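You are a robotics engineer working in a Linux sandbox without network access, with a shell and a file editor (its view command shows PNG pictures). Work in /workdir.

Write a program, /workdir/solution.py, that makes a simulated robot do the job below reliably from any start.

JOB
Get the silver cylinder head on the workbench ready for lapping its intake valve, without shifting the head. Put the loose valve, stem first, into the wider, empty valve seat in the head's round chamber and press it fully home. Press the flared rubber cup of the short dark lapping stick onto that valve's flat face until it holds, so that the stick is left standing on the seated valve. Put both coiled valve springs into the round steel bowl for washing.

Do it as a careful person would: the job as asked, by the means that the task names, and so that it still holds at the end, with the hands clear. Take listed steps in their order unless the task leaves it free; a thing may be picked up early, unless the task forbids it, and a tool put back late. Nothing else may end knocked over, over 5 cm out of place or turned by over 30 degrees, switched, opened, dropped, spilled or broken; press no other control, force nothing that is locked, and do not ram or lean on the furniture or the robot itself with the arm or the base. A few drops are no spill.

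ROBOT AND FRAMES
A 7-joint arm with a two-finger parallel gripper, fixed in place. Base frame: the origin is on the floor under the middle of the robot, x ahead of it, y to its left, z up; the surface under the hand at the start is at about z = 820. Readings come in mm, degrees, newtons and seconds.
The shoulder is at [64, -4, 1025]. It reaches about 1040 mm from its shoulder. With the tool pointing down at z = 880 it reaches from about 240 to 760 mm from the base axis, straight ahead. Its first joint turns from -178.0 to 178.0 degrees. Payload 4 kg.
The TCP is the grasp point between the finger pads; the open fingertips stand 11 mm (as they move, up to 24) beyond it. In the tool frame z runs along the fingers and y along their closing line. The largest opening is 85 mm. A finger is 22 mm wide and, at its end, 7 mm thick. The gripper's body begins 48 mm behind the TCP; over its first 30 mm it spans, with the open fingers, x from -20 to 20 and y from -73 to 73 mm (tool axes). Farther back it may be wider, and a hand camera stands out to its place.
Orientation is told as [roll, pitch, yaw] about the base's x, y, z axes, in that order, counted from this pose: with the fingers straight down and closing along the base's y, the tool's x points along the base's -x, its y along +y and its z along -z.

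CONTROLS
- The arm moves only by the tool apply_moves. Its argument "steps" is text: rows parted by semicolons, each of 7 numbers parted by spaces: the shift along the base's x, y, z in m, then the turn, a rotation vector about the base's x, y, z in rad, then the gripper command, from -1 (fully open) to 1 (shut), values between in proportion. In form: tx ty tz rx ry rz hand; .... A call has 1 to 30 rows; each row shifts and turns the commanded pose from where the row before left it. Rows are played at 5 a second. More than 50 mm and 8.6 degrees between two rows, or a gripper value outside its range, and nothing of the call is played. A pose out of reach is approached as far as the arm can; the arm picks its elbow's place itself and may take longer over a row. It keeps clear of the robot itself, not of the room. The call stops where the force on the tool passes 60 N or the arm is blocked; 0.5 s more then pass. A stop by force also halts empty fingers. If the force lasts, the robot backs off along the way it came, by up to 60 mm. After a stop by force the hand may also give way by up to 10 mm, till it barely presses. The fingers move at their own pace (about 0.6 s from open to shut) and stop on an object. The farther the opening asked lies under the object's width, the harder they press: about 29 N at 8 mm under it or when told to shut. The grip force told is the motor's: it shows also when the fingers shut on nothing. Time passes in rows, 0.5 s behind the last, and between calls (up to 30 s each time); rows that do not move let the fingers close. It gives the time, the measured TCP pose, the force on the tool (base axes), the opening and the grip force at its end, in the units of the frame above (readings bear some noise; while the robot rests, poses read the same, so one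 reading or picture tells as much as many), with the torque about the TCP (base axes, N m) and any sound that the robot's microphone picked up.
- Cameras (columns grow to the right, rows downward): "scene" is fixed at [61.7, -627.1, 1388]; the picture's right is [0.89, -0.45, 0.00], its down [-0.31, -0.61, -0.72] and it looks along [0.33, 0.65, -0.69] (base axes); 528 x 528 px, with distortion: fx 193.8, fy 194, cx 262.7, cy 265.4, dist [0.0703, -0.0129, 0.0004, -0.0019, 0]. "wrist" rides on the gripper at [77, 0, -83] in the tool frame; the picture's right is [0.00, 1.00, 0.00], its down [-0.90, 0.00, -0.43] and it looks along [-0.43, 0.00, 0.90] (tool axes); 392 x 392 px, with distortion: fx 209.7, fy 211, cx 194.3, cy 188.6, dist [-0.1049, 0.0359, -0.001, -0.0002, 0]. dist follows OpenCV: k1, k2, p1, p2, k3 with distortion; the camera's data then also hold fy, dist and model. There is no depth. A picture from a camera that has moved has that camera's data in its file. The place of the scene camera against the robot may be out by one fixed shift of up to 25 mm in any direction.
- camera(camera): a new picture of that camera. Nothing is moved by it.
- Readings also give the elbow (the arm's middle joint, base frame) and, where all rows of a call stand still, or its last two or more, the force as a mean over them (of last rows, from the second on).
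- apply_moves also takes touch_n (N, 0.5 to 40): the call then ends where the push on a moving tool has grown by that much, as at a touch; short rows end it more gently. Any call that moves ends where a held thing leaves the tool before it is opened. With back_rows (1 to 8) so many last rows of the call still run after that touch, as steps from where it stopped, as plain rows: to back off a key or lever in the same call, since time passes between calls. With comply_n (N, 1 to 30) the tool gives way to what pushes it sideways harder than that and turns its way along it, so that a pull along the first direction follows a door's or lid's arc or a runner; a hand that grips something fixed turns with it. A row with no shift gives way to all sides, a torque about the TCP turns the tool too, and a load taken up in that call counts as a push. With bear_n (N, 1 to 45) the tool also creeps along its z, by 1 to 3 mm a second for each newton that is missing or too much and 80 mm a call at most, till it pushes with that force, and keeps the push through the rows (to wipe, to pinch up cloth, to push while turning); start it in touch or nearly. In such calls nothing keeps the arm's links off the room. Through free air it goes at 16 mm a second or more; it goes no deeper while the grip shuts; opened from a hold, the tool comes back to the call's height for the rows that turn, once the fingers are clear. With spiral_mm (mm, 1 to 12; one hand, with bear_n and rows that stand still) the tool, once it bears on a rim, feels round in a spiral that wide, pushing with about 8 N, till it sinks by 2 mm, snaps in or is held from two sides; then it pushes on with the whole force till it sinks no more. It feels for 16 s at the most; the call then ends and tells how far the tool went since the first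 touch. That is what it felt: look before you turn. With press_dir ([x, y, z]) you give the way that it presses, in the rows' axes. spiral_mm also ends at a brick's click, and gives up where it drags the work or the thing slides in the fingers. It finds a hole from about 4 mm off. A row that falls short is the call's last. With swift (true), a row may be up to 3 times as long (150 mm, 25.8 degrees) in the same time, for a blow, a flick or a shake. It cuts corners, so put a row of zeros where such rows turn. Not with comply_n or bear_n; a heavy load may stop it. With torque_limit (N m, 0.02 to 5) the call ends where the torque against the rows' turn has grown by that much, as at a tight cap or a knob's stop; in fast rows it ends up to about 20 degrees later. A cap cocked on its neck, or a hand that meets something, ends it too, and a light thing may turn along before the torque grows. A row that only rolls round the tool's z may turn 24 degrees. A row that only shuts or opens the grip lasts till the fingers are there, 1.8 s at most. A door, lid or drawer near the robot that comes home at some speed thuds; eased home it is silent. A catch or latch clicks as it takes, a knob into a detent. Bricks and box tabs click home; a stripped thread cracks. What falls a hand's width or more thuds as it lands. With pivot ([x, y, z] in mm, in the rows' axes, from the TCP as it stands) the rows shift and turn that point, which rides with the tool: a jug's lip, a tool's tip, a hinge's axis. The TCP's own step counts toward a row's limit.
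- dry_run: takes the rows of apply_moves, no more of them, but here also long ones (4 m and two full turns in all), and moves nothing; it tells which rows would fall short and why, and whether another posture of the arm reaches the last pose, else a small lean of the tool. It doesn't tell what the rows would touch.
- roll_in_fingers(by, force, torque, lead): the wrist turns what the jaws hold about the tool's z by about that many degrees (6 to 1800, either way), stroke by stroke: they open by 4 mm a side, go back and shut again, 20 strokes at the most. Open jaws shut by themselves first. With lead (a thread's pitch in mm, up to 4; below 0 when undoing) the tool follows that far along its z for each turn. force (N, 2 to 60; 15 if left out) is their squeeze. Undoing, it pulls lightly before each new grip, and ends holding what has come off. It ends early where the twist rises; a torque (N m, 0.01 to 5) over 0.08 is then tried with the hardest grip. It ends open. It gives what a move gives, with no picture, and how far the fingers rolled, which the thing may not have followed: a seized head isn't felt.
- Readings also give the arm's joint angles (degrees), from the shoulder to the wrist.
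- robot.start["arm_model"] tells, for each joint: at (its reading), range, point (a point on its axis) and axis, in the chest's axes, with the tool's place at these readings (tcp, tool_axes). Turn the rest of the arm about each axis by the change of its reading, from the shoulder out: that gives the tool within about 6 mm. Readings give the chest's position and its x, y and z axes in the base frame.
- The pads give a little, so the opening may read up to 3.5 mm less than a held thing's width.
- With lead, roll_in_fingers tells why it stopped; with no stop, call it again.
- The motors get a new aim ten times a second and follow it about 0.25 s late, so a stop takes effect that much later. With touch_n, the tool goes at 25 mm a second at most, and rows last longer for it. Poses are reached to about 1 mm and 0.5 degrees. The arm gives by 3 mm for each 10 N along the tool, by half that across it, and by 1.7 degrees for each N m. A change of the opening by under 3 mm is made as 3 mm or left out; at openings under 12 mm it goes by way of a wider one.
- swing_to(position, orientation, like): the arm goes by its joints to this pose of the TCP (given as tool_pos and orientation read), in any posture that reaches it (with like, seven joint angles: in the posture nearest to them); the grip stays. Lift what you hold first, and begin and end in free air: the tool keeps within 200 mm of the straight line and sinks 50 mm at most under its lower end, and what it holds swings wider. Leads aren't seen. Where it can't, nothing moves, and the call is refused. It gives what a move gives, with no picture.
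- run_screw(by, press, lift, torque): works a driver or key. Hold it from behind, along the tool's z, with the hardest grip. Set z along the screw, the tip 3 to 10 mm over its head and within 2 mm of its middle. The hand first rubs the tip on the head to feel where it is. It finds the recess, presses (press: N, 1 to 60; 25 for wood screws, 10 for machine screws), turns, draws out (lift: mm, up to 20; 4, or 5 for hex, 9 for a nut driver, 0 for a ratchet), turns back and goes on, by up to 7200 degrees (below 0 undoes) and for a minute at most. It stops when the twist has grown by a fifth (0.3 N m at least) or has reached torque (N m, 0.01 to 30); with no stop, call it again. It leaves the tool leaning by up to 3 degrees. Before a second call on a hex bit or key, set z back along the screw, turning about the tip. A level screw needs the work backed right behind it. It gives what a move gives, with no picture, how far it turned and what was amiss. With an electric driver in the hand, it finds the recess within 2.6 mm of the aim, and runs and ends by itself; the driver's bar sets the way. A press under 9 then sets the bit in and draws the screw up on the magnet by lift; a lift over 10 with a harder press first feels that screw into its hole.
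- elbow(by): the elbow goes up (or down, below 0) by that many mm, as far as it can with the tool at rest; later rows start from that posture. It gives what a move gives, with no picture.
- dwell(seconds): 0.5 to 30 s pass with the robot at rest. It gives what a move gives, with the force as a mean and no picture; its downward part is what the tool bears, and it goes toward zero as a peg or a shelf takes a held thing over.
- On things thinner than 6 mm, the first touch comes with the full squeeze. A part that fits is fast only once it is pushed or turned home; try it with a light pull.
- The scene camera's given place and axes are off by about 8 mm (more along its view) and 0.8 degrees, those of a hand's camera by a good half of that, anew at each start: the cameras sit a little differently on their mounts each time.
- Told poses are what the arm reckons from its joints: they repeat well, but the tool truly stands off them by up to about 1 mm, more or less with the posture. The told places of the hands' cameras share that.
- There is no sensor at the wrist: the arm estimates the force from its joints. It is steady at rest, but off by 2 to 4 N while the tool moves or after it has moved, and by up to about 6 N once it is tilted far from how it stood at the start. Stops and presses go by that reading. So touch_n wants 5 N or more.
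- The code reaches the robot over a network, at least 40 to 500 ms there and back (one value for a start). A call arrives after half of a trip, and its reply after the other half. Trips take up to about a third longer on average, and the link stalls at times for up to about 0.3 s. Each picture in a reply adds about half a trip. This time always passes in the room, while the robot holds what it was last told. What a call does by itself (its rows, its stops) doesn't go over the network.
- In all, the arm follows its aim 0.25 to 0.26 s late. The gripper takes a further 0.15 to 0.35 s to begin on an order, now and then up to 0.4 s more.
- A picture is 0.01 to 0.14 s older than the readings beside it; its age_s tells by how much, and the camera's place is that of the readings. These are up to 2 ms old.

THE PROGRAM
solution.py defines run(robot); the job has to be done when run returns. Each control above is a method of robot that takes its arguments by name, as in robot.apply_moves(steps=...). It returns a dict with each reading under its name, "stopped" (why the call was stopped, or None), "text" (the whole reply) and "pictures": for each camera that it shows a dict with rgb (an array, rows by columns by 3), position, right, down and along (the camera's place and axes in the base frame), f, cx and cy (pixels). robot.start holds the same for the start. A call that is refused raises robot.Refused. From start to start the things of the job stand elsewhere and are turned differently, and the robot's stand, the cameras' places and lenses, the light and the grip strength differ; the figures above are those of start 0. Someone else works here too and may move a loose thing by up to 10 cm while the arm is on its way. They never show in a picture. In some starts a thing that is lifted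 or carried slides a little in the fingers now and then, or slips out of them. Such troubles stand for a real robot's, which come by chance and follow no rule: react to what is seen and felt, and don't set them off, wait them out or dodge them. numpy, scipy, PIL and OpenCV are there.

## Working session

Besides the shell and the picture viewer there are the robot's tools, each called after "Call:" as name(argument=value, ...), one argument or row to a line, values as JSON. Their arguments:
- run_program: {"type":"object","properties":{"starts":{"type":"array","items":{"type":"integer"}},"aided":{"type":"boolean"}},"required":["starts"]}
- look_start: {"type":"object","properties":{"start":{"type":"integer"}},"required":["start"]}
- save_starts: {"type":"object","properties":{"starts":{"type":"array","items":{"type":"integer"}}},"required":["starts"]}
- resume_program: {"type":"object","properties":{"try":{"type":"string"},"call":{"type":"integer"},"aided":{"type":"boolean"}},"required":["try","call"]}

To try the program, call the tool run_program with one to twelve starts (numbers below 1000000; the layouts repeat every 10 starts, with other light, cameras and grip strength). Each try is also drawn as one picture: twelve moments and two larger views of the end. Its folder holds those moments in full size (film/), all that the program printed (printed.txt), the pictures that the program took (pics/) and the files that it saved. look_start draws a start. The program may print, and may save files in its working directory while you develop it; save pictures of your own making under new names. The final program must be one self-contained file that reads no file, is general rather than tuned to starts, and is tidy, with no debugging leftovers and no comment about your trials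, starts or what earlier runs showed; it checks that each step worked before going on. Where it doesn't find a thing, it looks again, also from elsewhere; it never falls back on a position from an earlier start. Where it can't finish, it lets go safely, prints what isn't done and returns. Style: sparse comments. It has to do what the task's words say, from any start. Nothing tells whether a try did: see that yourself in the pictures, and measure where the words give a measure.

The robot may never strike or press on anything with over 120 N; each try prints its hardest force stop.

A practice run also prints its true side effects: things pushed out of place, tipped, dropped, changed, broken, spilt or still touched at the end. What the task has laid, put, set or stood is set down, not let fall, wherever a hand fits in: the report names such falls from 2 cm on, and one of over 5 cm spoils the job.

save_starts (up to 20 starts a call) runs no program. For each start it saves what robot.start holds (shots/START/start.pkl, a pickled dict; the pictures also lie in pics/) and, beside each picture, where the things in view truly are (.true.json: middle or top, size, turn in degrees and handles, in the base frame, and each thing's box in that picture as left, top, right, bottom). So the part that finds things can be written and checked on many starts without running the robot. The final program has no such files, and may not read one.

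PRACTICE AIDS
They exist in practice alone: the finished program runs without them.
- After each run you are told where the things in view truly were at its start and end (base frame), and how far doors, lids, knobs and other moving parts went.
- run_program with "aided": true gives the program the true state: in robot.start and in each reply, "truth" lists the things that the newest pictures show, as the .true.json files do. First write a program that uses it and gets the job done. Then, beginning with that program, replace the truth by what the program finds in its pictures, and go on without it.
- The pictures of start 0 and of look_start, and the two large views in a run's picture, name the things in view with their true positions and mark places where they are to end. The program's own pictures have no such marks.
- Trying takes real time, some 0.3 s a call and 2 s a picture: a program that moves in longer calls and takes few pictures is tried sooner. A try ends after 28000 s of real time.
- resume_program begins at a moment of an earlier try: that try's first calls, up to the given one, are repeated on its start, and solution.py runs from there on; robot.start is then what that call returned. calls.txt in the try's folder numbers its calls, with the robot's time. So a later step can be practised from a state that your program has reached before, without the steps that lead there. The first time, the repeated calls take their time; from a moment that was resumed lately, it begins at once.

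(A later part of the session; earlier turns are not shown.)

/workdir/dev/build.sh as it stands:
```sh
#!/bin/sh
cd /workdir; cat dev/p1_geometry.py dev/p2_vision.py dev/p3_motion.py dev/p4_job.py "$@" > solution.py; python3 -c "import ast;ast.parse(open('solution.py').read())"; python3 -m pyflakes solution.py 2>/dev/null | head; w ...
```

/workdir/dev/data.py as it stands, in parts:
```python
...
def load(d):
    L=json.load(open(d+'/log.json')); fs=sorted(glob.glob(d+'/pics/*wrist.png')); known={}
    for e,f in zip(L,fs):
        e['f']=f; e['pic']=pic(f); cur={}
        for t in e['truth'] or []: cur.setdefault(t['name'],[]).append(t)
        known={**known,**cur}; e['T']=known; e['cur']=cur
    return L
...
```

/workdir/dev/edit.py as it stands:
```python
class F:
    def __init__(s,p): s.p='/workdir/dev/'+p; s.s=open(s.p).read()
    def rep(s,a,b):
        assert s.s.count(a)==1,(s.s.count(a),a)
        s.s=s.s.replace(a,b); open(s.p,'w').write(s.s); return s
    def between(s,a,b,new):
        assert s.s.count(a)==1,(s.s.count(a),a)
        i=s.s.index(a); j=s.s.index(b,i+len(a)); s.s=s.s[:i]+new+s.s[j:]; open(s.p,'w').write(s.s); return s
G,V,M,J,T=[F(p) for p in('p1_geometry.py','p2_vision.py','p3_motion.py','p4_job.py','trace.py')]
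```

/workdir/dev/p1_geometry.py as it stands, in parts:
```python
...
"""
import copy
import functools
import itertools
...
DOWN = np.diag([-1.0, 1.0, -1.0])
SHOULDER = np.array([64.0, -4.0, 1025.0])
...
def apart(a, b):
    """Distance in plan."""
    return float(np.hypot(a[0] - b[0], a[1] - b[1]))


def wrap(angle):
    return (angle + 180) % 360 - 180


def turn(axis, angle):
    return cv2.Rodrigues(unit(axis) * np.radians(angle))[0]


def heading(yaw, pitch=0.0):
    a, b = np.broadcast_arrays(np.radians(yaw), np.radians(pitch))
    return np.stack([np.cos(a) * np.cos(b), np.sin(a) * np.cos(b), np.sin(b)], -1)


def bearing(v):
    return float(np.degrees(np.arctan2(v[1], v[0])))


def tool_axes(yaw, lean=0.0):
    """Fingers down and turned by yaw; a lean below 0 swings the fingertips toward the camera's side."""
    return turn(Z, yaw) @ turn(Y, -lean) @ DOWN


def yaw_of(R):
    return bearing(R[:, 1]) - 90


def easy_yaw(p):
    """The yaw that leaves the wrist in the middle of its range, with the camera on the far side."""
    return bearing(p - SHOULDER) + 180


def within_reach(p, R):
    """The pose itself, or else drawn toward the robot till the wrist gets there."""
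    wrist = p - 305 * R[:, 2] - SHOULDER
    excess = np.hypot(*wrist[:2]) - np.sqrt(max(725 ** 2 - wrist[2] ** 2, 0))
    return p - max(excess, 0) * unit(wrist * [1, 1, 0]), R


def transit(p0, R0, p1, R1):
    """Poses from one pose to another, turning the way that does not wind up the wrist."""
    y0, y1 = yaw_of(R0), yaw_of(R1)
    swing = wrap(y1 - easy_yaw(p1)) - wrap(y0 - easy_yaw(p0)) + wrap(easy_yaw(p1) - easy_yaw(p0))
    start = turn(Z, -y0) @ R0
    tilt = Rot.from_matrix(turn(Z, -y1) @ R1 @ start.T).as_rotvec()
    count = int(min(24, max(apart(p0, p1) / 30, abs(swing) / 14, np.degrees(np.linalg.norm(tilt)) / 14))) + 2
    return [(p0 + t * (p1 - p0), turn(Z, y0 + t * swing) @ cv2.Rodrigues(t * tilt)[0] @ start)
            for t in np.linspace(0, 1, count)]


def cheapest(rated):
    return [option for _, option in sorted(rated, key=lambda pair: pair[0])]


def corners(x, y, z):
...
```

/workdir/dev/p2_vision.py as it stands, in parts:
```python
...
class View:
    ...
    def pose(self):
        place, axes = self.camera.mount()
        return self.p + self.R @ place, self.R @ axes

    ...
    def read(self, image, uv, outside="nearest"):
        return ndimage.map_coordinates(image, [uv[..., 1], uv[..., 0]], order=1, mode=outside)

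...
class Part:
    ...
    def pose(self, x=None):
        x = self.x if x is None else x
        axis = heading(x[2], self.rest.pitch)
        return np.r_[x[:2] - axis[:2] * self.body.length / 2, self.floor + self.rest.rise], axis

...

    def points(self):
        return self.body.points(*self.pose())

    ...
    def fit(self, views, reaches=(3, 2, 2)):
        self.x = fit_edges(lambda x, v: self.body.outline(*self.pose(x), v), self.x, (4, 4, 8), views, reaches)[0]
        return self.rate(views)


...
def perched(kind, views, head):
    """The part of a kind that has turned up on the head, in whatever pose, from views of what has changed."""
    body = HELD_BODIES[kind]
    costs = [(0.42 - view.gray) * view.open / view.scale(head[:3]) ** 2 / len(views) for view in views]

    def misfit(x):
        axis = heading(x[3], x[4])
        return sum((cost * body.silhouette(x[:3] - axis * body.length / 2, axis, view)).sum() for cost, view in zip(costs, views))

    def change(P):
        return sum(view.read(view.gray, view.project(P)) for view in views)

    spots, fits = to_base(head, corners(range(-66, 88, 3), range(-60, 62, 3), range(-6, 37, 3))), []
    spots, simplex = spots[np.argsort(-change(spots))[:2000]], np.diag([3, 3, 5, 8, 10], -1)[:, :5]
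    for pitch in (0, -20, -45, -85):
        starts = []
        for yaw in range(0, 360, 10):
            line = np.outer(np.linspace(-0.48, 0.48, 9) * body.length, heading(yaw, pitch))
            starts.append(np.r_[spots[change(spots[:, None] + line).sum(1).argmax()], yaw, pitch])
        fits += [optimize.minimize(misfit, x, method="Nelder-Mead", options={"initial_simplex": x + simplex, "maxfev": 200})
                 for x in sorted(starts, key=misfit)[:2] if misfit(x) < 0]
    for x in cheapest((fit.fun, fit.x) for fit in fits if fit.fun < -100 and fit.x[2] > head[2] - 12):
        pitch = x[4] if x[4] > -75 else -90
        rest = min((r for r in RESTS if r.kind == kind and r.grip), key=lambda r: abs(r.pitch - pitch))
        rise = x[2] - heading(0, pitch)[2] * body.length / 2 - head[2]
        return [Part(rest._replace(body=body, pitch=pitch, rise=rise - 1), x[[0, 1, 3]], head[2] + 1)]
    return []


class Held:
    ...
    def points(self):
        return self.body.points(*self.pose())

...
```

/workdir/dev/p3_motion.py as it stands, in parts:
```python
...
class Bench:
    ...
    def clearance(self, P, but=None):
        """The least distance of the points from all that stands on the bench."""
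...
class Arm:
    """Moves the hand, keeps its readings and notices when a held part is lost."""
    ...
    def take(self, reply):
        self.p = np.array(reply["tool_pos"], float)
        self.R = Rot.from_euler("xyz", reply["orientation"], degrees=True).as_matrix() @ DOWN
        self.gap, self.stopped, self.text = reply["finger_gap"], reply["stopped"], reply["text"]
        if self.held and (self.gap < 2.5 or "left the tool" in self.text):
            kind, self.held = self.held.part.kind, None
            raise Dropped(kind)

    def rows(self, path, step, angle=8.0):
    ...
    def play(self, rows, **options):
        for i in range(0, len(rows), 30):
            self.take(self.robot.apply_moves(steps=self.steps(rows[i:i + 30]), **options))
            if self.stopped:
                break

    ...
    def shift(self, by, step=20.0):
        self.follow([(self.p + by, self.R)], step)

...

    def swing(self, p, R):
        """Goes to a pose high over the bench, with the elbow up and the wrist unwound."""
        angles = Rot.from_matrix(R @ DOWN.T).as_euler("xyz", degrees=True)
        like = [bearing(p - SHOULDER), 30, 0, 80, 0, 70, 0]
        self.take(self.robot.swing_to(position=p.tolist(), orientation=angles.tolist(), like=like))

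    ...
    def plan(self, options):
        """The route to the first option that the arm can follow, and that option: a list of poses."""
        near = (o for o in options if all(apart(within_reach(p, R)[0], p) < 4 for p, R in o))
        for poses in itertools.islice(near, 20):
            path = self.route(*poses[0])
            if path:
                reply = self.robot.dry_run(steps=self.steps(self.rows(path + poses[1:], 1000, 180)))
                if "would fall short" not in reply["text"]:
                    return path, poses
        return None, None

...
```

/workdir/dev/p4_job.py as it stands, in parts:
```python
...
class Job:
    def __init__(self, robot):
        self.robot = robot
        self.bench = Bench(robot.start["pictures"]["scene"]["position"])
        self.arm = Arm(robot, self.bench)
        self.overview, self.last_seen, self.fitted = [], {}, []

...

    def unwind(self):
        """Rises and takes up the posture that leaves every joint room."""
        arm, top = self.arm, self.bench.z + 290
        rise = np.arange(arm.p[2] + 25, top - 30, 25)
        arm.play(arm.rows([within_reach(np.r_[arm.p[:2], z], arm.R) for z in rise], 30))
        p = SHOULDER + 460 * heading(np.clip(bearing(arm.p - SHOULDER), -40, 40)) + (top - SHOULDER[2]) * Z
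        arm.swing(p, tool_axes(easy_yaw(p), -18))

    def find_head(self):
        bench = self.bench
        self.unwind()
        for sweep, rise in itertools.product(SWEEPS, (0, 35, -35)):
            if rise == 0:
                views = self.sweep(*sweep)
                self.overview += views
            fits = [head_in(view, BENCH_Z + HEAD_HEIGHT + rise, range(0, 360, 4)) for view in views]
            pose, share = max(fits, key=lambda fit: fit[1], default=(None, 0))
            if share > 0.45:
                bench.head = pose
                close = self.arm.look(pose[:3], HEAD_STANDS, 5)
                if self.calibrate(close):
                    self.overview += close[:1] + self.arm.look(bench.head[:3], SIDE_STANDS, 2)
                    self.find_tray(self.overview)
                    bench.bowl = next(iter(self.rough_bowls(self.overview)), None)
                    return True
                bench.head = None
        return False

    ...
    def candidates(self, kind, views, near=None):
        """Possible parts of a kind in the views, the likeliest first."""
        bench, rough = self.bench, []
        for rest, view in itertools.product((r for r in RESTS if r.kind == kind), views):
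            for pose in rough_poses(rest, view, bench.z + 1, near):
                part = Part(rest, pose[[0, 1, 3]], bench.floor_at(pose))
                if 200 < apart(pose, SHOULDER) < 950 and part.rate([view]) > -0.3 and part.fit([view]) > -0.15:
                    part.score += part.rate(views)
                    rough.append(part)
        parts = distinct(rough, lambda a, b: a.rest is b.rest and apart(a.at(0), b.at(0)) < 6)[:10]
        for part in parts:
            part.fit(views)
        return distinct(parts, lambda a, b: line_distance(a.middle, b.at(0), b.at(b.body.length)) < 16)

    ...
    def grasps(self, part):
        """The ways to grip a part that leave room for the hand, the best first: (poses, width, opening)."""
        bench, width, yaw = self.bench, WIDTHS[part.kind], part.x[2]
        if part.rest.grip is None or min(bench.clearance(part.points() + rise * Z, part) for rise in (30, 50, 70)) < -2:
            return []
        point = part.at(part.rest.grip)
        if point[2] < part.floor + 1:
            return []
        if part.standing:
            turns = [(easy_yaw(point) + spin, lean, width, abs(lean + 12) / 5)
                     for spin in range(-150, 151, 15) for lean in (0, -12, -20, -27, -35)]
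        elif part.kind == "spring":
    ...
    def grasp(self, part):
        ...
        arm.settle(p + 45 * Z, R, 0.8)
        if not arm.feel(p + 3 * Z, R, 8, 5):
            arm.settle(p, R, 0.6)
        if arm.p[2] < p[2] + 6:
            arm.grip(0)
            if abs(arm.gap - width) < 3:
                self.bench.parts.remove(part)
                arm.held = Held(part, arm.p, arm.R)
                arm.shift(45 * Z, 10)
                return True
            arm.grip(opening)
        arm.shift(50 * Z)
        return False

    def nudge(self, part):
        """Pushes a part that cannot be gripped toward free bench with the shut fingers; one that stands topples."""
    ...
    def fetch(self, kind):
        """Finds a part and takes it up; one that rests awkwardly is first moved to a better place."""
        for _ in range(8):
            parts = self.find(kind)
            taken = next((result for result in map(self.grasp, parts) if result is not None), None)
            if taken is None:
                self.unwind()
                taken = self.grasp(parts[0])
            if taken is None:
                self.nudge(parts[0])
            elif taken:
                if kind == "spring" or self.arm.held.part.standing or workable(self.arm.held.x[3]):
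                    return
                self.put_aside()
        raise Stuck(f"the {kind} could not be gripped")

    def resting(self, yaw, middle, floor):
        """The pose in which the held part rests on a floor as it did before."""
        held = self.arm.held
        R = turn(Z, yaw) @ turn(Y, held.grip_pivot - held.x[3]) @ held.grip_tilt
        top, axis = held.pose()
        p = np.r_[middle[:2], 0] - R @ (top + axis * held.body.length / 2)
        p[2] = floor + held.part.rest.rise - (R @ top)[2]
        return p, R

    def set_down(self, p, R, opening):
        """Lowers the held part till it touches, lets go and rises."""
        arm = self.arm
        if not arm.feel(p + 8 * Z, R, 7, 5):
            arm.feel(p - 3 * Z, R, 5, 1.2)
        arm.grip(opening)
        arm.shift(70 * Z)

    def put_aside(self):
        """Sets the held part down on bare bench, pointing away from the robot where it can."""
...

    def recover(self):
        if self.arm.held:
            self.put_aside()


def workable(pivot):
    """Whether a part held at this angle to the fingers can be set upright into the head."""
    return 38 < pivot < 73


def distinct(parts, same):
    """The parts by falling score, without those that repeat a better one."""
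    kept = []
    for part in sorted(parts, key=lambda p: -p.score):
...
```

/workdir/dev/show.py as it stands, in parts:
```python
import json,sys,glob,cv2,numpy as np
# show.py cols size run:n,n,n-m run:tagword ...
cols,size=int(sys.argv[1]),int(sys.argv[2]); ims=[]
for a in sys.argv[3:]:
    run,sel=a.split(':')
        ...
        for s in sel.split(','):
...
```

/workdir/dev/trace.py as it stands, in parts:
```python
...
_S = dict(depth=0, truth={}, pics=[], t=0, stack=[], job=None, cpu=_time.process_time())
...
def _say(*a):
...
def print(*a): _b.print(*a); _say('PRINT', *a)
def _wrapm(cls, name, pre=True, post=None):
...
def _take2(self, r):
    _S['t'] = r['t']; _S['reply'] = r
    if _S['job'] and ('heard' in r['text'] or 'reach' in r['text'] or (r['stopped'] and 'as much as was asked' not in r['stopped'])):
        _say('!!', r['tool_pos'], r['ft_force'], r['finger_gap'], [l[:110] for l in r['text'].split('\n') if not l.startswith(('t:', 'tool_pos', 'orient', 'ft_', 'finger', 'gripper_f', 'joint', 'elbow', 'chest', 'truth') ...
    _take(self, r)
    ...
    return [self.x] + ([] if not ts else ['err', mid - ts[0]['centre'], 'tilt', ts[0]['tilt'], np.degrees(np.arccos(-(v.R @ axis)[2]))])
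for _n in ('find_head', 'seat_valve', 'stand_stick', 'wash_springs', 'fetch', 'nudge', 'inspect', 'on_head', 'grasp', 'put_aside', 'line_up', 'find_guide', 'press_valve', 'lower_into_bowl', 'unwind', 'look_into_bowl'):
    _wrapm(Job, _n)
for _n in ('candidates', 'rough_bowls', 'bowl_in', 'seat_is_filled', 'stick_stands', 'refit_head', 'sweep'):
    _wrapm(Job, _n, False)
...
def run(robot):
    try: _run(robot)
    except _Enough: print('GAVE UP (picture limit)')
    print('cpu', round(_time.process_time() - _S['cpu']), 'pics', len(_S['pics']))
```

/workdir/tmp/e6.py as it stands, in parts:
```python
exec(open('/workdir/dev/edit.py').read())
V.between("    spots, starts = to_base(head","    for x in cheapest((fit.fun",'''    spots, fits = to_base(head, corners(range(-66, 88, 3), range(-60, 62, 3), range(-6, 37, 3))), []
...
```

View /workdir/tmp/a.png

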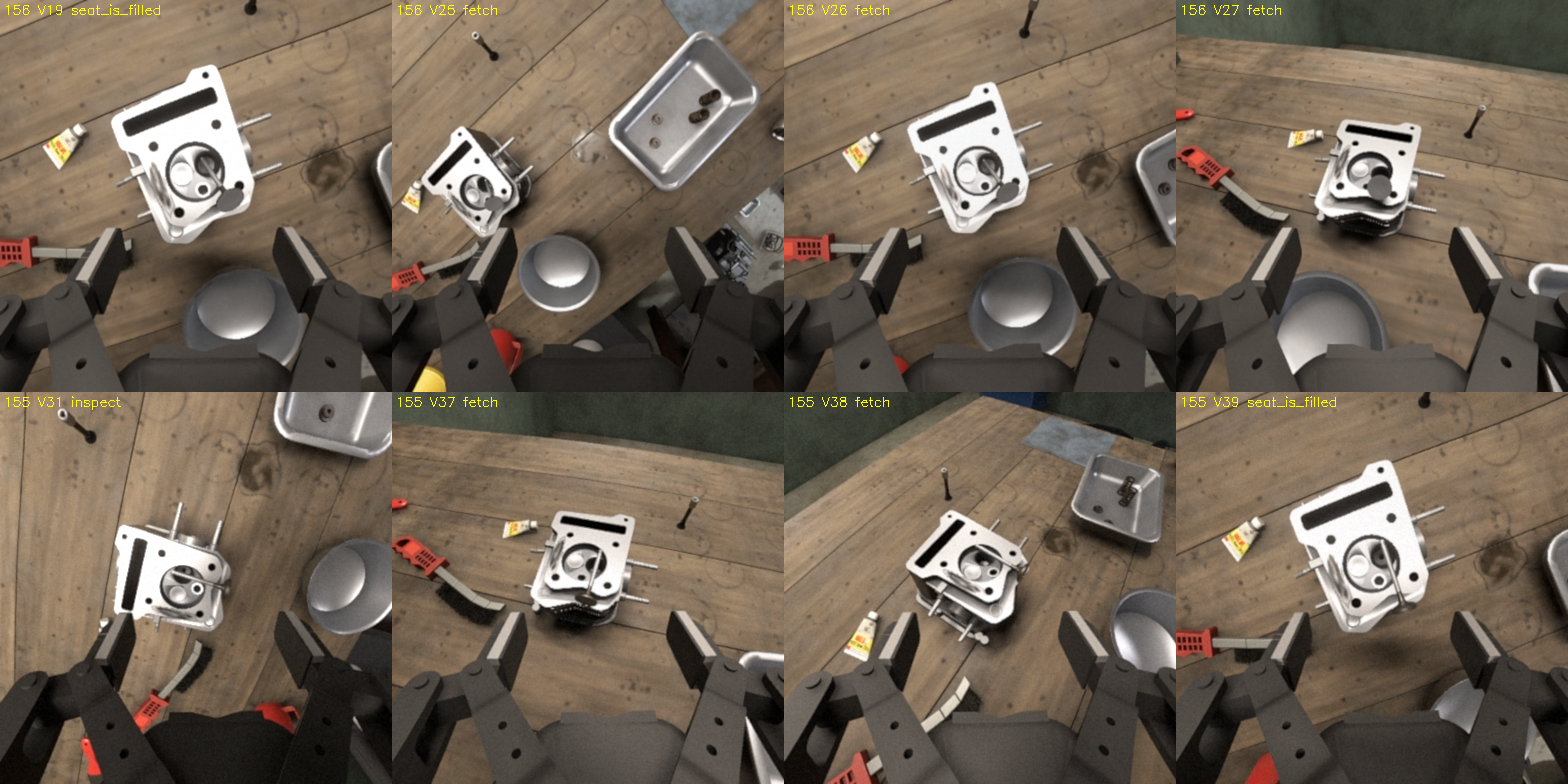

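```bash
cd /workdir; cp -r dev tmp/dev_027; python3 - <<'E'
exec(open('dev/edit.py').read())
G.between('def transit(','def cheapest(','''def transit(p0, R0, p1, R1):
    """Poses from one pose to another that do not wind up the wrist: it never circles the forearm's line."""
    y0, y1 = yaw_of(R0), yaw_of(R1)
    spin0, spin1 = wrap(y0 - easy_yaw(p0)), wrap(y1 - easy_yaw(p1))
    swing = spin1 - spin0 + wrap(easy_yaw(p1) - easy_yaw(p0))
    start, end = turn(Z, -y0) @ R0, turn(Z, -y1) @ R1
    tilt = Rot.from_matrix(end @ start.T).as_rotvec()
    bow = max(-25 - np.degrees(np.arcsin((start + end)[0, 2] / 2)), 0) * (spin0 * spin1 < -100)
    count = int(min(24, max(apart(p0, p1) / 30, (abs(swing) + bow) / 14, np.degrees(np.linalg.norm(tilt)) / 14))) + 2
    return [(p0 + t * (p1 - p0),
             turn(Z, y0 + t * swing) @ turn(Y, -bow * np.sin(np.pi * t)) @ cv2.Rodrigues(t * tilt)[0] @ start)
            for t in np.linspace(0, 1, count)]


''')
G.rep('import copy\n','import contextlib\nimport copy\n')
M.rep('''        self.gap, self.stopped, self.text = reply["finger_gap"], reply["stopped"], reply["text"]
''','''        self.gap, self.stopped, self.text = reply["finger_gap"], reply["stopped"], reply["text"]
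        self.joints, self.elbow = np.array(reply["joint angles"], float), reply["elbow"]
''')
M.between('    def swing(self, p, R):','    def points(','''    def cramped(self):
        return np.abs(self.joints[::2]).max() > 145 or self.joints[5] < -25 or self.elbow[2] < SHOULDER[2] + 50

    def unwind(self):
        """Rises and takes up a posture high over the bench that leaves every joint room."""
        top, roll = self.bench.z + 290, self.joints[6]
        heights = np.arange(self.p[2] + 25, top - 30, 25)
        turns = np.linspace(0, np.clip(roll, -150, 150) - roll, len(heights) + 1)[1:]
        self.play(self.rows([within_reach(np.r_[self.p[:2], z], turn(Z, a) @ self.R) for z, a in zip(heights, turns)], 30))
        if self.p[2] < top - 90:
            return
        for angle in (np.clip(bearing(self.p - SHOULDER), -40, 40), 0.0):
            p = np.r_[SHOULDER[:2], top] + 460 * heading(angle)
            orientation = Rot.from_matrix(tool_axes(angle + 180, -18) @ DOWN.T).as_euler("xyz", degrees=True)
            with contextlib.suppress(self.robot.Refused):
                self.take(self.robot.swing_to(position=p.tolist(), orientation=orientation.tolist(),
                                              like=[float(angle), 30, 0, 80, 0, 70, 0]))
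                return

''')
M.rep('''        near = (o for o in options if''','''        if self.cramped():
            self.unwind()
        near = (o for o in options if''')
J.between('    def unwind(self):','    def find_head(','')
J.rep('''        bench = self.bench
        self.unwind()
''','''        bench = self.bench
        self.arm.unwind()
''')
J.rep('''                self.unwind()
                taken''','''                self.arm.unwind()
                taken''')
J.rep('''self.overview, self.last_seen, self.fitted = [], {}, []''','''self.overview, self.last_seen, self.fitted, self.failed = [], {}, [], []''')
J.rep('''            part.fit(views)
        return distinct(''','''            part.score = part.fit(views) - 0.08 * sum(apart(part.middle, place) < 8 for place in self.failed)
        return distinct(''')
J.rep('''bench.clearance(part.points() + rise * Z, part) for rise in (30, 50, 70)''','''bench.clearance(part.points() + rise * Z, part) for rise in (36, 50, 70)''')
J.rep('''                arm.shift(45 * Z, 10)
''','''                arm.shift(45 * (Z if part.rest.pitch > -20 else -part.pose()[1]), 10)
''')
J.rep('''                self.nudge(parts[0])
            elif taken:
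                if kind == "spring" or self.arm.held.part.standing or workable(self.arm.held.x[3]):
                    return
                self.put_aside()
''','''                self.nudge(parts[0])
            elif not taken:
                self.failed.append(self.last_seen[kind])
            elif kind == "spring" or self.arm.held.part.standing or workable(self.arm.held.x[3]):
                return
            else:
                self.put_aside()
''')
J.rep('''        p[2] = floor + held.part.rest.rise - (R @ top)[2]
''','''        p[2] = floor - (held.points() @ R[2]).min()
''')
J.between('    def recover(self):','def workable(','''    def recover(self):
        """Empties the hand, onto bare bench or else straight down, and takes it clear."""
        arm = self.arm
        if arm.held:
            with contextlib.suppress(Stuck):
                self.put_aside()
        if arm.held:
            self.last_seen[arm.held.part.kind] = arm.p
            self.set_down(arm.p - (arm.points(arm.p, arm.R)[:, 2].min() - self.bench.z) * Z, arm.R, arm.gap + 15)
        arm.unwind()


''')
V.rep('fit.fun < -100 and fit.x[2] > head[2] - 12','fit.fun < -100 and fit.x[2] > head[2] - 12 and fit.x[4] < 30')
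T.rep("'lower_into_bowl', 'unwind', 'look_into_bowl'):\n    _wrapm(Job, _n)\n","'lower_into_bowl', 'look_into_bowl'):\n    _wrapm(Job, _n)\n_uw = Arm.unwind\ndef _uw2(self):\n    _say('unwind', self.joints, self.elbow, self.p); _uw(self); _say(' unwound', self.joints)\nArm.unwind = _uw2\n")
T.rep("    _S['t'] = r['t']; _S['reply'] = r\n","    _S['t'] = r['t']; _S['reply'] = r\n    if _S['job']: _S['elbow'] = min(_S.get('elbow', 9999), r['elbow'][2]); _S['roll'] = max(_S.get('roll', 0), *np.abs(r['joint angles'][::2]))\n")
T.rep("'pics', len(_S['pics']))","'pics', len(_S['pics']), 'elbow', _S['elbow'], 'roll', _S['roll'])")
E
python3 - <<'E'
import pickle; s=pickle.load(open('/workdir/shots/0/start.pkl','rb')); print([k for k in s], s['elbow'], s['joint angles'])
E
dev/build.sh dev/trace.py
```

```text
['stopped', 'text', 't', 'tool_pos', 'orientation', 'ft_force', 'ft_torque', 'finger_gap', 'gripper_force', 'joint angles', 'elbow', 'chest position', 'chest axes', 'pictures', 'arm_model'] [230.9, 143.0, 1382.0] [43.0, 31.0, 94.1, 79.1, -31.7, 101.4, -135.1]
1455 solution.py
```

Call:
run_program(
  starts=[160,161,162,163,164,165,166,167,168,169],
  aided=true,
)

```text
start 160: the program ran to its end; ended at 385 s after 213 calls; force stops 0; side effects: none; picture: runs/028_start160/film.png
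truly, at the start (base frame, mm): intake valve middle [571.0, -403.0, 827.0], turned 105.0 degrees; valve spring middle [390.0, -620.0, 840.0], turned 90.0 degrees; steel wash bowl middle [309.0, -171.0, 850.0], turned -26.0 degrees; valve spring middle [378.0, -585.0, 840.0], turned 130.0 degrees; exhaust valve middle [523.0, -217.0, 867.0], turned -180.0 degrees; cylinder head middle [534.0, -235.0, 865.0], turned -180.0 degrees; wire brush middle [492.0, 9.0, 828.0], turned 70.0 degrees; oil can middle [280.0, 50.0, 913.0], turned -110.0 degrees; tube cap middle [628.0, -109.0, 830.0], turned 115.0 degrees; valve paste tube middle [620.0, -80.0, 829.0], turned 115.0 degrees; lapping stick middle [700.0, -380.0, 853.0], turned 90.0 degrees
truly, at the end (base frame, mm): intake valve middle [523.0, -244.0, 867.0], turned 14.0 degrees; valve spring middle [292.0, -161.0, 842.0], turned 121.0 degrees; steel wash bowl middle [309.0, -171.0, 850.0], turned -26.0 degrees; valve spring middle [328.0, -181.0, 842.0], turned -172.0 degrees; oil can middle [280.0, 50.0, 913.0], turned -110.0 degrees; lapping stick middle [523.0, -243.0, 935.0], turned 95.0 degrees; exhaust valve middle [523.0, -217.0, 867.0], turned -180.0 degrees; cylinder head middle [534.0, -235.0, 865.0], turned -180.0 degrees; wire brush middle [492.0, 9.0, 828.0], turned 70.0 degrees; spring retainer middle [390.0, -500.0, 826.0], turned 90.0 degrees; valve paste tube middle [620.0, -80.0, 829.0], turned 115.0 degrees
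All done.
cpu 87 pics 41 elbow 1153.1 roll 137.5

start 161: the program ran to its end; ended at 873 s after 468 calls; force stops 0; side effects: none; picture: runs/028_start161/film.png
truly, at the start (base frame, mm): intake valve middle [688.0, 190.0, 827.0], turned 150.0 degrees; valve spring middle [714.0, -92.0, 840.0], turned 135.0 degrees; steel wash bowl middle [393.0, 21.0, 850.0], turned 74.0 degrees; valve spring middle [681.0, -76.0, 840.0], turned 175.0 degrees; exhaust valve middle [524.0, 287.0, 867.0], turned -135.0 degrees; cylinder head middle [544.0, 282.0, 865.0], turned -135.0 degrees; spring retainer middle [629.0, -7.0, 826.0], turned 135.0 degrees; spring retainer middle [672.0, -7.0, 826.0], turned 135.0 degrees; steel valve tray middle [679.0, -42.0, 842.0], turned 141.0 degrees; oil can middle [163.0, 304.0, 913.0], turned -65.0 degrees
truly, at the end (base frame, mm): intake valve middle [542.0, 268.0, 867.0], turned 71.0 degrees; valve spring middle [714.0, -92.0, 840.0], turned 135.0 degrees; steel wash bowl middle [393.0, 21.0, 850.0], turned 74.0 degrees; valve spring middle [681.0, -76.0, 840.0], turned 175.0 degrees; lapping stick middle [542.0, 269.0, 935.0], turned 141.0 degrees; exhaust valve middle [524.0, 287.0, 867.0], turned -135.0 degrees; cylinder head middle [544.0, 282.0, 865.0], turned -135.0 degrees; spring retainer middle [629.0, -7.0, 826.0], turned 135.0 degrees; spring retainer middle [672.0, -7.0, 826.0], turned 135.0 degrees; tube cap middle [521.0, 437.0, 830.0], turned 160.0 degrees; steel valve tray middle [679.0, -42.0, 842.0], turned 141.0 degrees; valve paste tube middle [495.0, 452.0, 829.0], turned 160.0 degrees; wire brush middle [341.0, 424.0, 828.0], turned 115.0 degrees; oil can middle [163.0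, 304.0, 913.0], turned -65.0 degrees
truly, parts that move: left workbench drawer slides from 0 (shut) to 320 (open) mm: 0 at the start, 0 to 0 on the way, 0 at the end
stand_stick: the stick is not to be found
stand_stick: the stick is not to be found
GAVE UP (picture limit)
cpu 195 pics 131 elbow 1050.9 roll 134.6

start 162: the program ran to its end; ended at 418 s after 223 calls; force stops 0; side effects: none; picture: runs/028_start162/film.png
truly, at the start (base frame, mm): intake valve middle [688.0, 190.0, 827.0], turned 150.0 degrees; valve spring middle [714.0, -92.0, 840.0], turned 135.0 degrees; steel wash bowl middle [395.0, 109.0, 850.0], turned -70.0 degrees; valve spring middle [681.0, -76.0, 840.0], turned 175.0 degrees; oil can middle [163.0, 304.0, 913.0], turned -65.0 degrees; exhaust valve middle [524.0, 287.0, 867.0], turned -135.0 degrees; wire brush middle [341.0, 424.0, 828.0], turned 115.0 degrees; cylinder head middle [544.0, 282.0, 865.0], turned -135.0 degrees; funnel middle [28.0, 467.0, 882.0], turned 135.0 degrees
truly, at the end (base frame, mm): intake valve middle [542.0, 268.0, 867.0], turned 65.0 degrees; valve spring middle [376.0, 99.0, 842.0], turned 176.0 degrees; steel wash bowl middle [395.0, 109.0, 850.0], turned -70.0 degrees; valve spring middle [413.0, 121.0, 842.0], turned -136.0 degrees; lapping stick middle [542.0, 268.0, 935.0], turned 142.0 degrees; exhaust valve middle [524.0, 287.0, 867.0], turned -135.0 degrees; oil can middle [163.0, 304.0, 913.0], turned -65.0 degrees; cylinder head middle [544.0, 282.0, 865.0], turned -135.0 degrees; spring retainer middle [629.0, -7.0, 826.0], turned 135.0 degrees; spring retainer middle [672.0, -7.0, 826.0], turned 135.0 degrees; steel valve tray middle [679.0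, -42.0, 842.0], turned 141.0 degrees; wire brush middle [341.0, 424.0, 828.0], turned 115.0 degrees
truly, parts that move: left workbench drawer slides from 0 (shut) to 320 (open) mm: 0 at the start, 0 to 0 on the way, 0 at the end
All done.
cpu 92 pics 43 elbow 1182.0 roll 164.6

start 163: the program ran to its end; ended at 504 s after 230 calls; force stops 0; side effects: none; picture: runs/028_start163/film.png
truly, at the start (base frame, mm): intake valve middle [724.0, 225.0, 827.0], turned 150.0 degrees; valve spring middle [750.0, -57.0, 840.0], turned 135.0 degrees; steel wash bowl middle [441.0, 149.0, 850.0], turned -130.0 degrees; valve spring middle [716.0, -40.0, 840.0], turned 175.0 degrees
truly, at the end (base frame, mm): intake valve middle [577.0, 304.0, 867.0], turned 81.0 degrees; valve spring middle [423.0, 138.0, 842.0], turned 161.0 degrees; steel wash bowl middle [441.0, 149.0, 850.0], turned -130.0 degrees; valve spring middle [459.0, 159.0, 842.0], turned -114.0 degrees; lapping stick middle [577.0, 304.0, 935.0], turned 142.0 degrees; exhaust valve middle [559.0, 322.0, 867.0], turned -135.0 degrees; cylinder head middle [579.0, 317.0, 865.0], turned -135.0 degrees; spring retainer middle [665.0, 28.0, 826.0], turned 135.0 degrees; oil can middle [198.0, 340.0, 913.0], turned -65.0 degrees; spring retainer middle [707.0, 28.0, 826.0], turned 135.0 degrees; steel valve tray middle [714.0, -7.0, 842.0], turned 141.0 degrees; wire brush middle [377.0, 460.0, 828.0], turned 115.0 degrees
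All done.
cpu 92 pics 41 elbow 1178.9 roll 170.2

start 164: the program ran to its end; ended at 577 s after 311 calls; force stops 0; side effects: none; picture: runs/028_start164/film.png
truly, at the start (base frame, mm): intake valve middle [571.0, -353.0, 827.0], turned 105.0 degrees; valve spring middle [390.0, -570.0, 840.0], turned 90.0 degrees; steel wash bowl middle [318.0, -165.0, 850.0], turned 111.0 degrees; valve spring middle [378.0, -535.0, 840.0], turned 130.0 degrees; exhaust valve middle [523.0, -168.0, 867.0], turned -180.0 degrees; wire brush middle [492.0, 59.0, 828.0], turned 70.0 degrees; cylinder head middle [534.0, -185.0, 865.0], turned 180.0 degrees; oil can middle [280.0, 100.0, 913.0], turned -110.0 degrees; valve paste tube middle [620.0, -31.0, 829.0], turned 115.0 degrees; tube cap middle [628.0, -59.0, 830.0], turned 115.0 degrees; funnel middle [300.0, 310.0, 882.0], turned 90.0 degrees
truly, at the end (base frame, mm): intake valve middle [523.0, -193.0, 868.0], turned 31.0 degrees; valve spring middle [300.0, -154.0, 842.0], turned 126.0 degrees; steel wash bowl middle [318.0, -165.0, 850.0], turned 111.0 degrees; valve spring middle [336.0, -175.0, 842.0], turned -173.0 degrees; lapping stick middle [523.0, -194.0, 935.0], turned 96.0 degrees; oil can middle [280.0, 100.0, 913.0], turned -110.0 degrees; exhaust valve middle [523.0, -168.0, 867.0], turned 180.0 degrees; cylinder head middle [534.0, -185.0, 865.0], turned -180.0 degrees; spring retainer middle [390.0, -450.0, 826.0], turned 90.0 degrees; wire brush middle [492.0, 59.0, 828.0], turned 70.0 degrees; spring retainer middle [420.0, -480.0, 826.0], turned 90.0 degrees; steel valve tray middle [400.0, -510.0, 842.0], turned 96.0 degrees; valve paste tube middle [620.0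, -31.0, 829.0], turned 115.0 degrees
truly, parts that move: left workbench drawer slides from 0 (shut) to 320 (open) mm: 0 at the start, 0 to 0 on the way, 0 at the end
All done.
cpu 89 pics 44 elbow 1053.0 roll 167.2

start 165: the program ran to its end; ended at 467 s after 236 calls; force stops 0; side effects: none; picture: runs/028_start165/film.png
truly, at the start (base frame, mm): intake valve middle [571.0, -353.0, 827.0], turned 105.0 degrees; valve spring middle [390.0, -570.0, 840.0], turned 90.0 degrees; steel wash bowl middle [279.0, -233.0, 850.0], turned -128.0 degrees; valve spring middle [378.0, -535.0, 840.0], turned 130.0 degrees; spring retainer middle [390.0, -450.0, 826.0], turned 90.0 degrees; steel valve tray middle [400.0, -510.0, 842.0], turned 96.0 degrees; spring retainer middle [420.0, -480.0, 826.0], turned 90.0 degrees
truly, at the end (base frame, mm): intake valve middle [523.0, -194.0, 868.0], turned 31.0 degrees; valve spring middle [268.0, -214.0, 842.0], turned 113.0 degrees; steel wash bowl middle [279.0, -233.0, 850.0], turned -128.0 degrees; valve spring middle [289.0, -252.0, 842.0], turned 171.0 degrees; lapping stick middle [523.0, -193.0, 935.0], turned 95.0 degrees; exhaust valve middle [523.0, -167.0, 867.0], turned 180.0 degrees; oil can middle [280.0, 100.0, 913.0], turned -110.0 degrees; spring retainer middle [390.0, -450.0, 826.0], turned 90.0 degrees; cylinder head middle [534.0, -185.0, 865.0], turned -180.0 degrees; spring retainer middle [420.0, -480.0, 826.0], turned 90.0 degrees; steel valve tray middle [400.0, -510.0, 842.0], turned 96.0 degrees
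truly, parts that move: left workbench drawer slides from 0 (shut) to 320 (open) mm: 0 at the start, 0 to 0 on the way, 0 at the end
All done.
cpu 136 pics 44 elbow 1236.9 roll 169.4

start 166: the program ran to its end; ended at 500 s after 224 calls; force stops 0; side effects: none; picture: runs/028_start166/film.png
truly, at the start (base frame, mm): intake valve middle [571.0, -353.0, 827.0], turned 105.0 degrees; valve spring middle [390.0, -570.0, 840.0], turned 90.0 degrees; steel wash bowl middle [332.0, -169.0, 850.0], turned -172.0 degrees; valve spring middle [378.0, -535.0, 840.0], turned 130.0 degrees; oil can middle [280.0, 100.0, 913.0], turned -110.0 degrees; exhaust valve middle [523.0, -167.0, 867.0], turned -180.0 degrees; cylinder head middle [534.0, -185.0, 865.0], turned -180.0 degrees; wire brush middle [492.0, 59.0, 828.0], turned 70.0 degrees; valve paste tube middle [620.0, -30.0, 829.0], turned 115.0 degrees
truly, at the end (base frame, mm): intake valve middle [523.0, -193.0, 867.0], turned 18.0 degrees; valve spring middle [314.0, -159.0, 842.0], turned 119.0 degrees; steel wash bowl middle [332.0, -169.0, 850.0], turned -172.0 degrees; valve spring middle [350.0, -178.0, 842.0], turned -172.0 degrees; lapping stick middle [523.0, -193.0, 935.0], turned 96.0 degrees; exhaust valve middle [523.0, -167.0, 867.0], turned 180.0 degrees; oil can middle [280.0, 100.0, 913.0], turned -110.0 degrees; cylinder head middle [534.0, -185.0, 865.0], turned -180.0 degrees; spring retainer middle [390.0, -450.0, 826.0], turned 90.0 degrees; wire brush middle [492.0, 59.0, 828.0], turned 70.0 degrees; spring retainer middle [420.0, -480.0, 826.0], turned 90.0 degrees; steel valve tray middle [400.0, -510.0, 842.0], turned 96.0 degrees; valve paste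 tube middle [620.0, -30.0, 829.0], turned 115.0 degrees
truly, parts that move: left workbench drawer slides from 0 (shut) to 320 (open) mm: 0 at the start, 0 to 0 on the way, 0 at the end
All done.
cpu 92 pics 41 elbow 1056.9 roll 171.0

start 167: the program ran to its end; ended at 562 s after 271 calls; force stops 0; side effects: none; picture: runs/028_start167/film.png
truly, at the start (base frame, mm): intake valve middle [571.0, -403.0, 827.0], turned 105.0 degrees; valve spring middle [390.0, -620.0, 840.0], turned 90.0 degrees; steel wash bowl middle [284.0, -297.0, 850.0], turned 35.0 degrees; valve spring middle [378.0, -585.0, 840.0], turned 130.0 degrees
truly, at the end (base frame, mm): intake valve middle [523.0, -243.0, 867.0], turned 43.0 degrees; valve spring middle [274.0, -279.0, 842.0], turned 35.0 degrees; steel wash bowl middle [284.0, -297.0, 850.0], turned 35.0 degrees; valve spring middle [294.0, -316.0, 842.0], turned 94.0 degrees; lapping stick middle [523.0, -243.0, 935.0], turned 94.0 degrees; exhaust valve middle [523.0, -217.0, 867.0], turned 180.0 degrees; spring retainer middle [390.0, -500.0, 826.0], turned 90.0 degrees; oil can middle [280.0, 50.0, 913.0], turned -110.0 degrees; cylinder head middle [534.0, -235.0, 865.0], turned -180.0 degrees; spring retainer middle [420.0, -530.0, 826.0], turned 90.0 degrees; steel valve tray middle [400.0, -560.0, 842.0], turned 96.0 degrees
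seat_valve: the valve slipped out of the fingers
All done.
cpu 110 pics 53 elbow 1129.9 roll 138.4

start 168: the program ran to its end; ended at 397 s after 216 calls; force stops 0; side effects: none; picture: runs/028_start168/film.png
truly, at the start (base frame, mm): intake valve middle [571.0, -353.0, 827.0], turned 105.0 degrees; valve spring middle [390.0, -570.0, 840.0], turned 90.0 degrees; steel wash bowl middle [335.0, -229.0, 850.0], turned -90.0 degrees; valve spring middle [378.0, -535.0, 840.0], turned 130.0 degrees; exhaust valve middle [523.0, -167.0, 867.0], turned -180.0 degrees; cylinder head middle [534.0, -185.0, 865.0], turned -180.0 degrees; wire brush middle [492.0, 59.0, 828.0], turned 70.0 degrees; valve paste tube middle [620.0, -30.0, 829.0], turned 115.0 degrees; oil can middle [280.0, 100.0, 913.0], turned -110.0 degrees; tube cap middle [628.0, -59.0, 830.0], turned 115.0 degrees
truly, at the end (base frame, mm): intake valve middle [523.0, -193.0, 867.0], turned 28.0 degrees; valve spring middle [318.0, -218.0, 842.0], turned 117.0 degrees; steel wash bowl middle [335.0, -229.0, 850.0], turned -90.0 degrees; valve spring middle [354.0, -239.0, 842.0], turned 180.0 degrees; lapping stick middle [523.0, -193.0, 935.0], turned 96.0 degrees; exhaust valve middle [523.0, -167.0, 867.0], turned -180.0 degrees; cylinder head middle [534.0, -185.0, 865.0], turned -180.0 degrees; spring retainer middle [390.0, -450.0, 826.0], turned 90.0 degrees; oil can middle [280.0, 100.0, 913.0], turned -110.0 degrees; spring retainer middle [420.0, -480.0, 826.0], turned 90.0 degrees; steel valve tray middle [400.0, -510.0, 842.0], turned 96.0 degrees; wire brush middle [492.0, 59.0, 828.0], turned 70.0 degrees; tube cap middle [628.0, -59.0, 830.0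], turned 115.0 degrees
truly, parts that move: left workbench drawer slides from 0 (shut) to 320 (open) mm: 0 at the start, 0 to 0 on the way, 0 at the end
All done.
cpu 91 pics 41 elbow 1096.0 roll 166.3

start 169: the program ran to its end; ended at 389 s after 214 calls; force stops 0; side effects: none; picture: runs/028_start169/film.png
truly, at the start (base frame, mm): intake valve middle [688.0, 190.0, 827.0], turned 150.0 degrees; valve spring middle [714.0, -92.0, 840.0], turned 135.0 degrees; steel wash bowl middle [298.0, 114.0, 850.0], turned -72.0 degrees; valve spring middle [681.0, -76.0, 840.0], turned 175.0 degrees; oil can middle [163.0, 304.0, 913.0], turned -65.0 degrees; wire brush middle [341.0, 424.0, 828.0], turned 115.0 degrees; funnel middle [28.0, 467.0, 882.0], turned 135.0 degrees; exhaust valve middle [524.0, 287.0, 867.0], turned -135.0 degrees; cylinder head middle [544.0, 282.0, 865.0], turned -135.0 degrees
truly, at the end (base frame, mm): intake valve middle [542.0, 268.0, 867.0], turned 77.0 degrees; intake valve guide top [542.0, 268.0, 834.0], turned -135.0 degrees; valve spring middle [276.0, 113.0, 842.0], turned 143.0 degrees; steel wash bowl middle [298.0, 114.0, 850.0], turned -72.0 degrees; valve spring middle [316.0, 124.0, 842.0], turned -151.0 degrees; oil can middle [163.0, 304.0, 913.0], turned -65.0 degrees; lapping stick middle [542.0, 269.0, 935.0], turned 141.0 degrees; exhaust valve middle [524.0, 287.0, 867.0], turned -135.0 degrees; cylinder head middle [544.0, 282.0, 865.0], turned -135.0 degrees; spring retainer middle [629.0, -7.0, 826.0], turned 135.0 degrees; wire brush middle [341.0, 424.0, 828.0], turned 115.0 degrees
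All done.
cpu 88 pics 40 elbow 1130.0 roll 157.4
```

```bash
cd /workdir; grep -n "stand_stick" -A28 runs/028_start161/trace.txt | cut -c1-250 | head -42; for d in runs/028*; do echo $d; grep -h "unwind\|fit \[V.*, V\|!!" $d/trace.txt | grep -v "heard: snap" | cut -c1-170 | tail -n +2| head -8; done
```

```text
57: 269.5 stand_stick
58- 269.5  fetch stick
59- 269.5    = candidates stick [V1, V2, V3, V4, V9, V10] -> [<stick/L2 [ 415.9 -165.9  825.9 -122.5] -0.05 err[-348.1 -462.9  -27.1]>, <stick/L2 [ 371.7 -294.   825.9   48.5] -0.13 err[-392.3 -591.   -27.1]>, <stick/S [762.5 282.8 851.6   0. ] -0.14
60- 269.5   inspect stick [ 415.85 -165.95  825.93]
61- 292.3     = candidates stick [V34, V35] [ 415.85 -165.95  838.58] -> [<stick/L2 [ 422.  -313.   825.9   59.7] -0.26 err[-342.  -610.   -27.1]>, <stick/L2 [ 327.8 -292.3  825.9  129.5] -0.26 err[-436.2 -589.3  -27.1]>, <stick/L2 [ 320.7 -246.9  82
62- 292.3    = inspect -> []
63- 292.3   inspect stick [ 371.66 -293.95  825.93]
64- 304.6     = candidates stick [V36, V37] [ 371.66 -293.95  838.58] -> [<stick/L2 [ 252.  -254.9  825.9  131.3] -0.23 err[-512.  -551.9  -27.1]>, <stick/L2 [ 315.7 -417.2  825.9  144.5] -0.23 err[-448.3 -714.2  -27.1]>, <stick/L2 [ 374.1 -342.5  82
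65- 304.6    = inspect -> []
66- 319.6    = sweep 460 -18 [40, 13, -14, -41] -> [V38, V39, V40]
67- 319.6    = candidates stick [V38, V39, V40] -> [<stick/S [760.6 276.9 851.6   0. ] 0.01 err[ -3.4 -20.1  -1.4]>, <stick/L2 [355.4 -58.6 825.9 -14. ] -0.08 err[-408.6 -355.6  -27.1]>, <stick/L2 [ 415.5 -168.   825.9 -122.8] -0.09 err[-348.5 -465. 
68- 319.6   inspect stick [760.57 276.88 851.58]
69- 334.3     = candidates stick [V41, V42] [760.57 276.88 838.58] -> [<stick/S [765.3 297.  851.6   0. ] 0.17 err[ 1.3  0.  -1.4]>, <stick/L2 [747.1 319.7 825.9 -58.3] -0.16 err[-16.9  22.7 -27.1]>, <stick/L2 [747.3 274.5 825.9  51.5] -0.16 err[-16.
70- 334.3    = inspect -> [<stick/S [765.3 297.  851.6   0. ] 0.17 err[ 1.3  0.  -1.4]>]
71- 334.3   grasp <stick/S [765.3 297.  851.6   0. ] 0.17 err[ 1.3  0.  -1.4]>
72- 342.5    fit [V43] <stick/S [763.9 298.4 851.6   0. ] -0.18 err[-0.1  1.4 -1.4]>
73- 344.2     = grip 32.00 -> None 31.90 [762.9 295.9 936.2] R(-157,-11.9)
74- 347.8     = feel [761.59 297.46 889.32] R(-157,-12.0) 8 5 -> False [761.3 298.1 888.9] [-0.20, 0.60, -0.60]
75- 350.8     = grip 0 -> None 12.00 [761.7 297.1 886.1] R(-157,-12.3)
76- 352.9    = grasp -> True
77- 352.9  line_up [ -0.58 -13.13  -8.5 ]
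78- 360.1    = measure [V44, V45, V46] -> True [  1.45  -0.05   1.8  -12.7   -2.27] err [-0.39  2.13 -1.32] tilt 0 2.09
79- 360.1    = refit_head [V44, V45, V46] -> [530.52 282.72 907.83  40.93]
80- 360.1   = line_up -> [[537.12 271.5  966.77], R(-149,-12.7)]
81- 368.2   !! [538.00, 270.60, 968.40] [-1.20, 0.50, 0.00] 12.00 [heard: snap, stopped in row 11: the force on the tool changed by as much as was asked; the commanded pose now lies on the r]
82- 368.2   = feel [537.12 271.5  960.77] R(-149,-12.7) 8 2 -> True [538.  270.6 968.4] [-1.20, 0.50, 0.00]
83- 370.0   = press 12 -> None [538.7 270.4 967.7] [0.20, -4.20, 11.10]
84- 372.7   = grip 40 -> None 40.30 [538.4 270.5 968.1] R(-149,-13.2)
85- 385.1   fit [V47, V48] <stick/S [541.1 268.2 933.    0. ] -0.25 err[-0.9 -0.8 -2. ]>
--
87: 385.1  = stand_stick -> False
88- 385.1 unwind [  92.3   18.8   31.9  124.2   72.8   42.3 -127.2] [61.20, 139.00, 1421.80] [ 437.8  276.3 1003.4]
89- 392.9  unwound [ 24.5   7.8 -13.3  89.6   2.5  64.7  -1.5]
90: 392.9 stand_stick
91- 392.9  fetch stick
92- 392.9   inspect stick [537.12 271.5  966.77]
93- 401.2     = candidates stick [V49, V50] [537.12 271.5  838.58] -> [<stick/L2 [368.5 423.  825.9  95.4] -0.15 err[-173.5  154.  -109.1]>, <stick/L2 [387.  352.9 825.9 -75.1] -0.16 err[-155.    83.9 -109.1]>]
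94- 401.2    = inspect -> []
95- 427.9   on_head stick [V51, V52, V53, V54, V55, V56]
96- 427.9    = on_head -> []
97- 427.9    = candidates stick [V51, V52, V53, V54, V55, V56] -> [<stick/L2 [ 285.2 -148.2  825.9   38.3] -0.12 err[-256.8 -417.2 -109.1]>, <stick/L2 [ 251.3 -183.4  825.9   23.8] -0.17 err[-290.7 -452.4 -109.1]>, <stick/L2 [453.3  84.2 825.9  42.2]
98- 427.9   inspect stick [ 285.18 -148.18  825.93]
runs/028_start160
 259.1   fit [V26, V27] <stick/S [ 522.9 -242.9  933.7    0. ] 0.10 err[-0.1  0.1 -1.3]>
runs/028_start161
 385.1   fit [V47, V48] <stick/S [541.1 268.2 933.    0. ] -0.25 err[-0.9 -0.8 -2. ]>
 385.1 unwind [  92.3   18.8   31.9  124.2   72.8   42.3 -127.2] [61.20, 139.00, 1421.80] [ 437.8  276.3 1003.4]
 443.1    unwind [ 52.2 -86.4   1.9 131.7  33.6 101.8 -32.5] [-193.10, -335.00, 1050.90] [ 152.4 -152.7 1043.2]
 621.9 unwind [ 14.3 -13.9 -61.4 112.1  -5.8  67.1 -40.8] [-41.00, -35.10, 1431.90] [  93.7  285.7 1044.6]
 838.3 unwind [ 13.7 -13.2 -62.4 112.   -5.9  66.8 -40.6] [-37.00, -32.80, 1433.00] [  92.1  288.4 1043.4]
runs/028_start162
 253.3   fit [V25, V26] <stick/S [541.9 268.1 935.5   0. ] 0.23 err[-0.1  0.1  0.5]>
 282.0    unwind [162.1 -53.8 127.8  33.5  50.1  98.9 -64.5] [385.00, -88.00, 1278.00] [ 713.7  -83.1 1046.1]
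runs/028_start163
 344.0   fit [V26, V27] <stick/S [577.8 304.  935.3   0. ] 0.26 err[0.8 0.  0.3]>
 378.8    unwind [168.2 -50.1 142.7  36.3  37.   94.2 -61.6] [377.00, -49.00, 1298.00] [ 714.6  -34.5 1045.2]
runs/028_start164
  75.9    unwind [-167.2  -12.  -135.8  110.8  -17.7   39.6   19.6] [146.00, 36.10, 1434.90] [ 481.8 -160.1  995.3]
 431.7   fit [V29, V30] <stick/S [ 523.1 -193.8  935.     0. ] 0.23 err[0.1 0.2 0. ]>
 514.4    unwind [ 59.3 -86.7  43.2 104.1  82.3  93.1 -12.3] [-147.90, -365.10, 1053.00] [ 261.  -476.5 1044.6]
runs/028_start165
  66.2    unwind [-169.4  -12.1 -137.4  110.5  -18.5   40.1   21.1] [147.90, 32.90, 1435.20] [ 481.9 -162.4  993.9]
 275.3   fit [V26, V27] <stick/S [ 522.2 -192.4  934.     0. ] -0.03 err[-0.8  0.6 -1. ]>
 304.0   unwind [ 23.  -45.9  79.6 128.5  72.4  17.4 -28.2] [-209.80, -126.00, 1322.00] [ 239.6 -442.2 1044.5]
 399.4   unwind [-44.3   4.7  56.7 132.7 -83.2  50.  122.8] [82.90, -33.90, 1444.10] [ 229.7 -409.5 1043.6]
runs/028_start166
  81.3    unwind [-171.   -12.1 -139.3  110.3  -17.9   39.5   20.3] [148.10, 30.90, 1435.00] [ 485.5 -164.2  995.2]
 334.6   fit [V26, V27] <stick/S [ 523.1 -193.2  934.7    0. ] 0.12 err[ 0.1 -0.2 -0.3]>
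 431.3    unwind [ 59.7 -86.2  44.3 102.7  82.3  92.3 -11.3] [-145.90, -366.10, 1056.90] [ 265.9 -482.7 1045. ]
runs/028_start167
 120.7    !! [532.80, -388.00, 894.60] [-0.80, 1.10, -1.30] 0.00 [mean force: [-0.8, 1.11, -0.91], stopped in row 7: the held thing left the tool; the commanded pose is n
 120.7 unwind [-78.7  50.2 -60.5  93.8  58.2  39.2 -22.1] [114.20, -314.90, 1298.00] [ 532.8 -388.   894.6]
 390.4   fit [V35, V36] <stick/S [ 523.3 -243.4  934.9    0. ] 0.22 err[ 0.3 -0.4 -0.1]>
runs/028_start168
  65.7    unwind [-166.3  -12.7 -134.4  110.2  -18.8   40.4   20.6] [150.00, 39.00, 1434.10] [ 483.1 -160.3  994.8]
 271.3   fit [V26, V27] <stick/S [ 523.3 -193.4  934.2    0. ] 0.21 err[ 0.3 -0.4 -0.8]>
runs/028_start169
 250.5   fit [V25, V26] <stick/S [542.5 268.7 934.7   0. ] 0.18 err[ 0.5 -0.3 -0.3]>
 280.2    unwind [155.1 -58.1 100.   42.1  71.  104.3 -73.7] [385.80, -137.00, 1252.00] [ 698.2  -83.  1045.1]
```

```bash
cd /workdir; python3 dev/show.py 4 392 028_start161:stick_stands,stand_stick 028_start162:stick_stands,stand_stick
```

```text
(no output)
```

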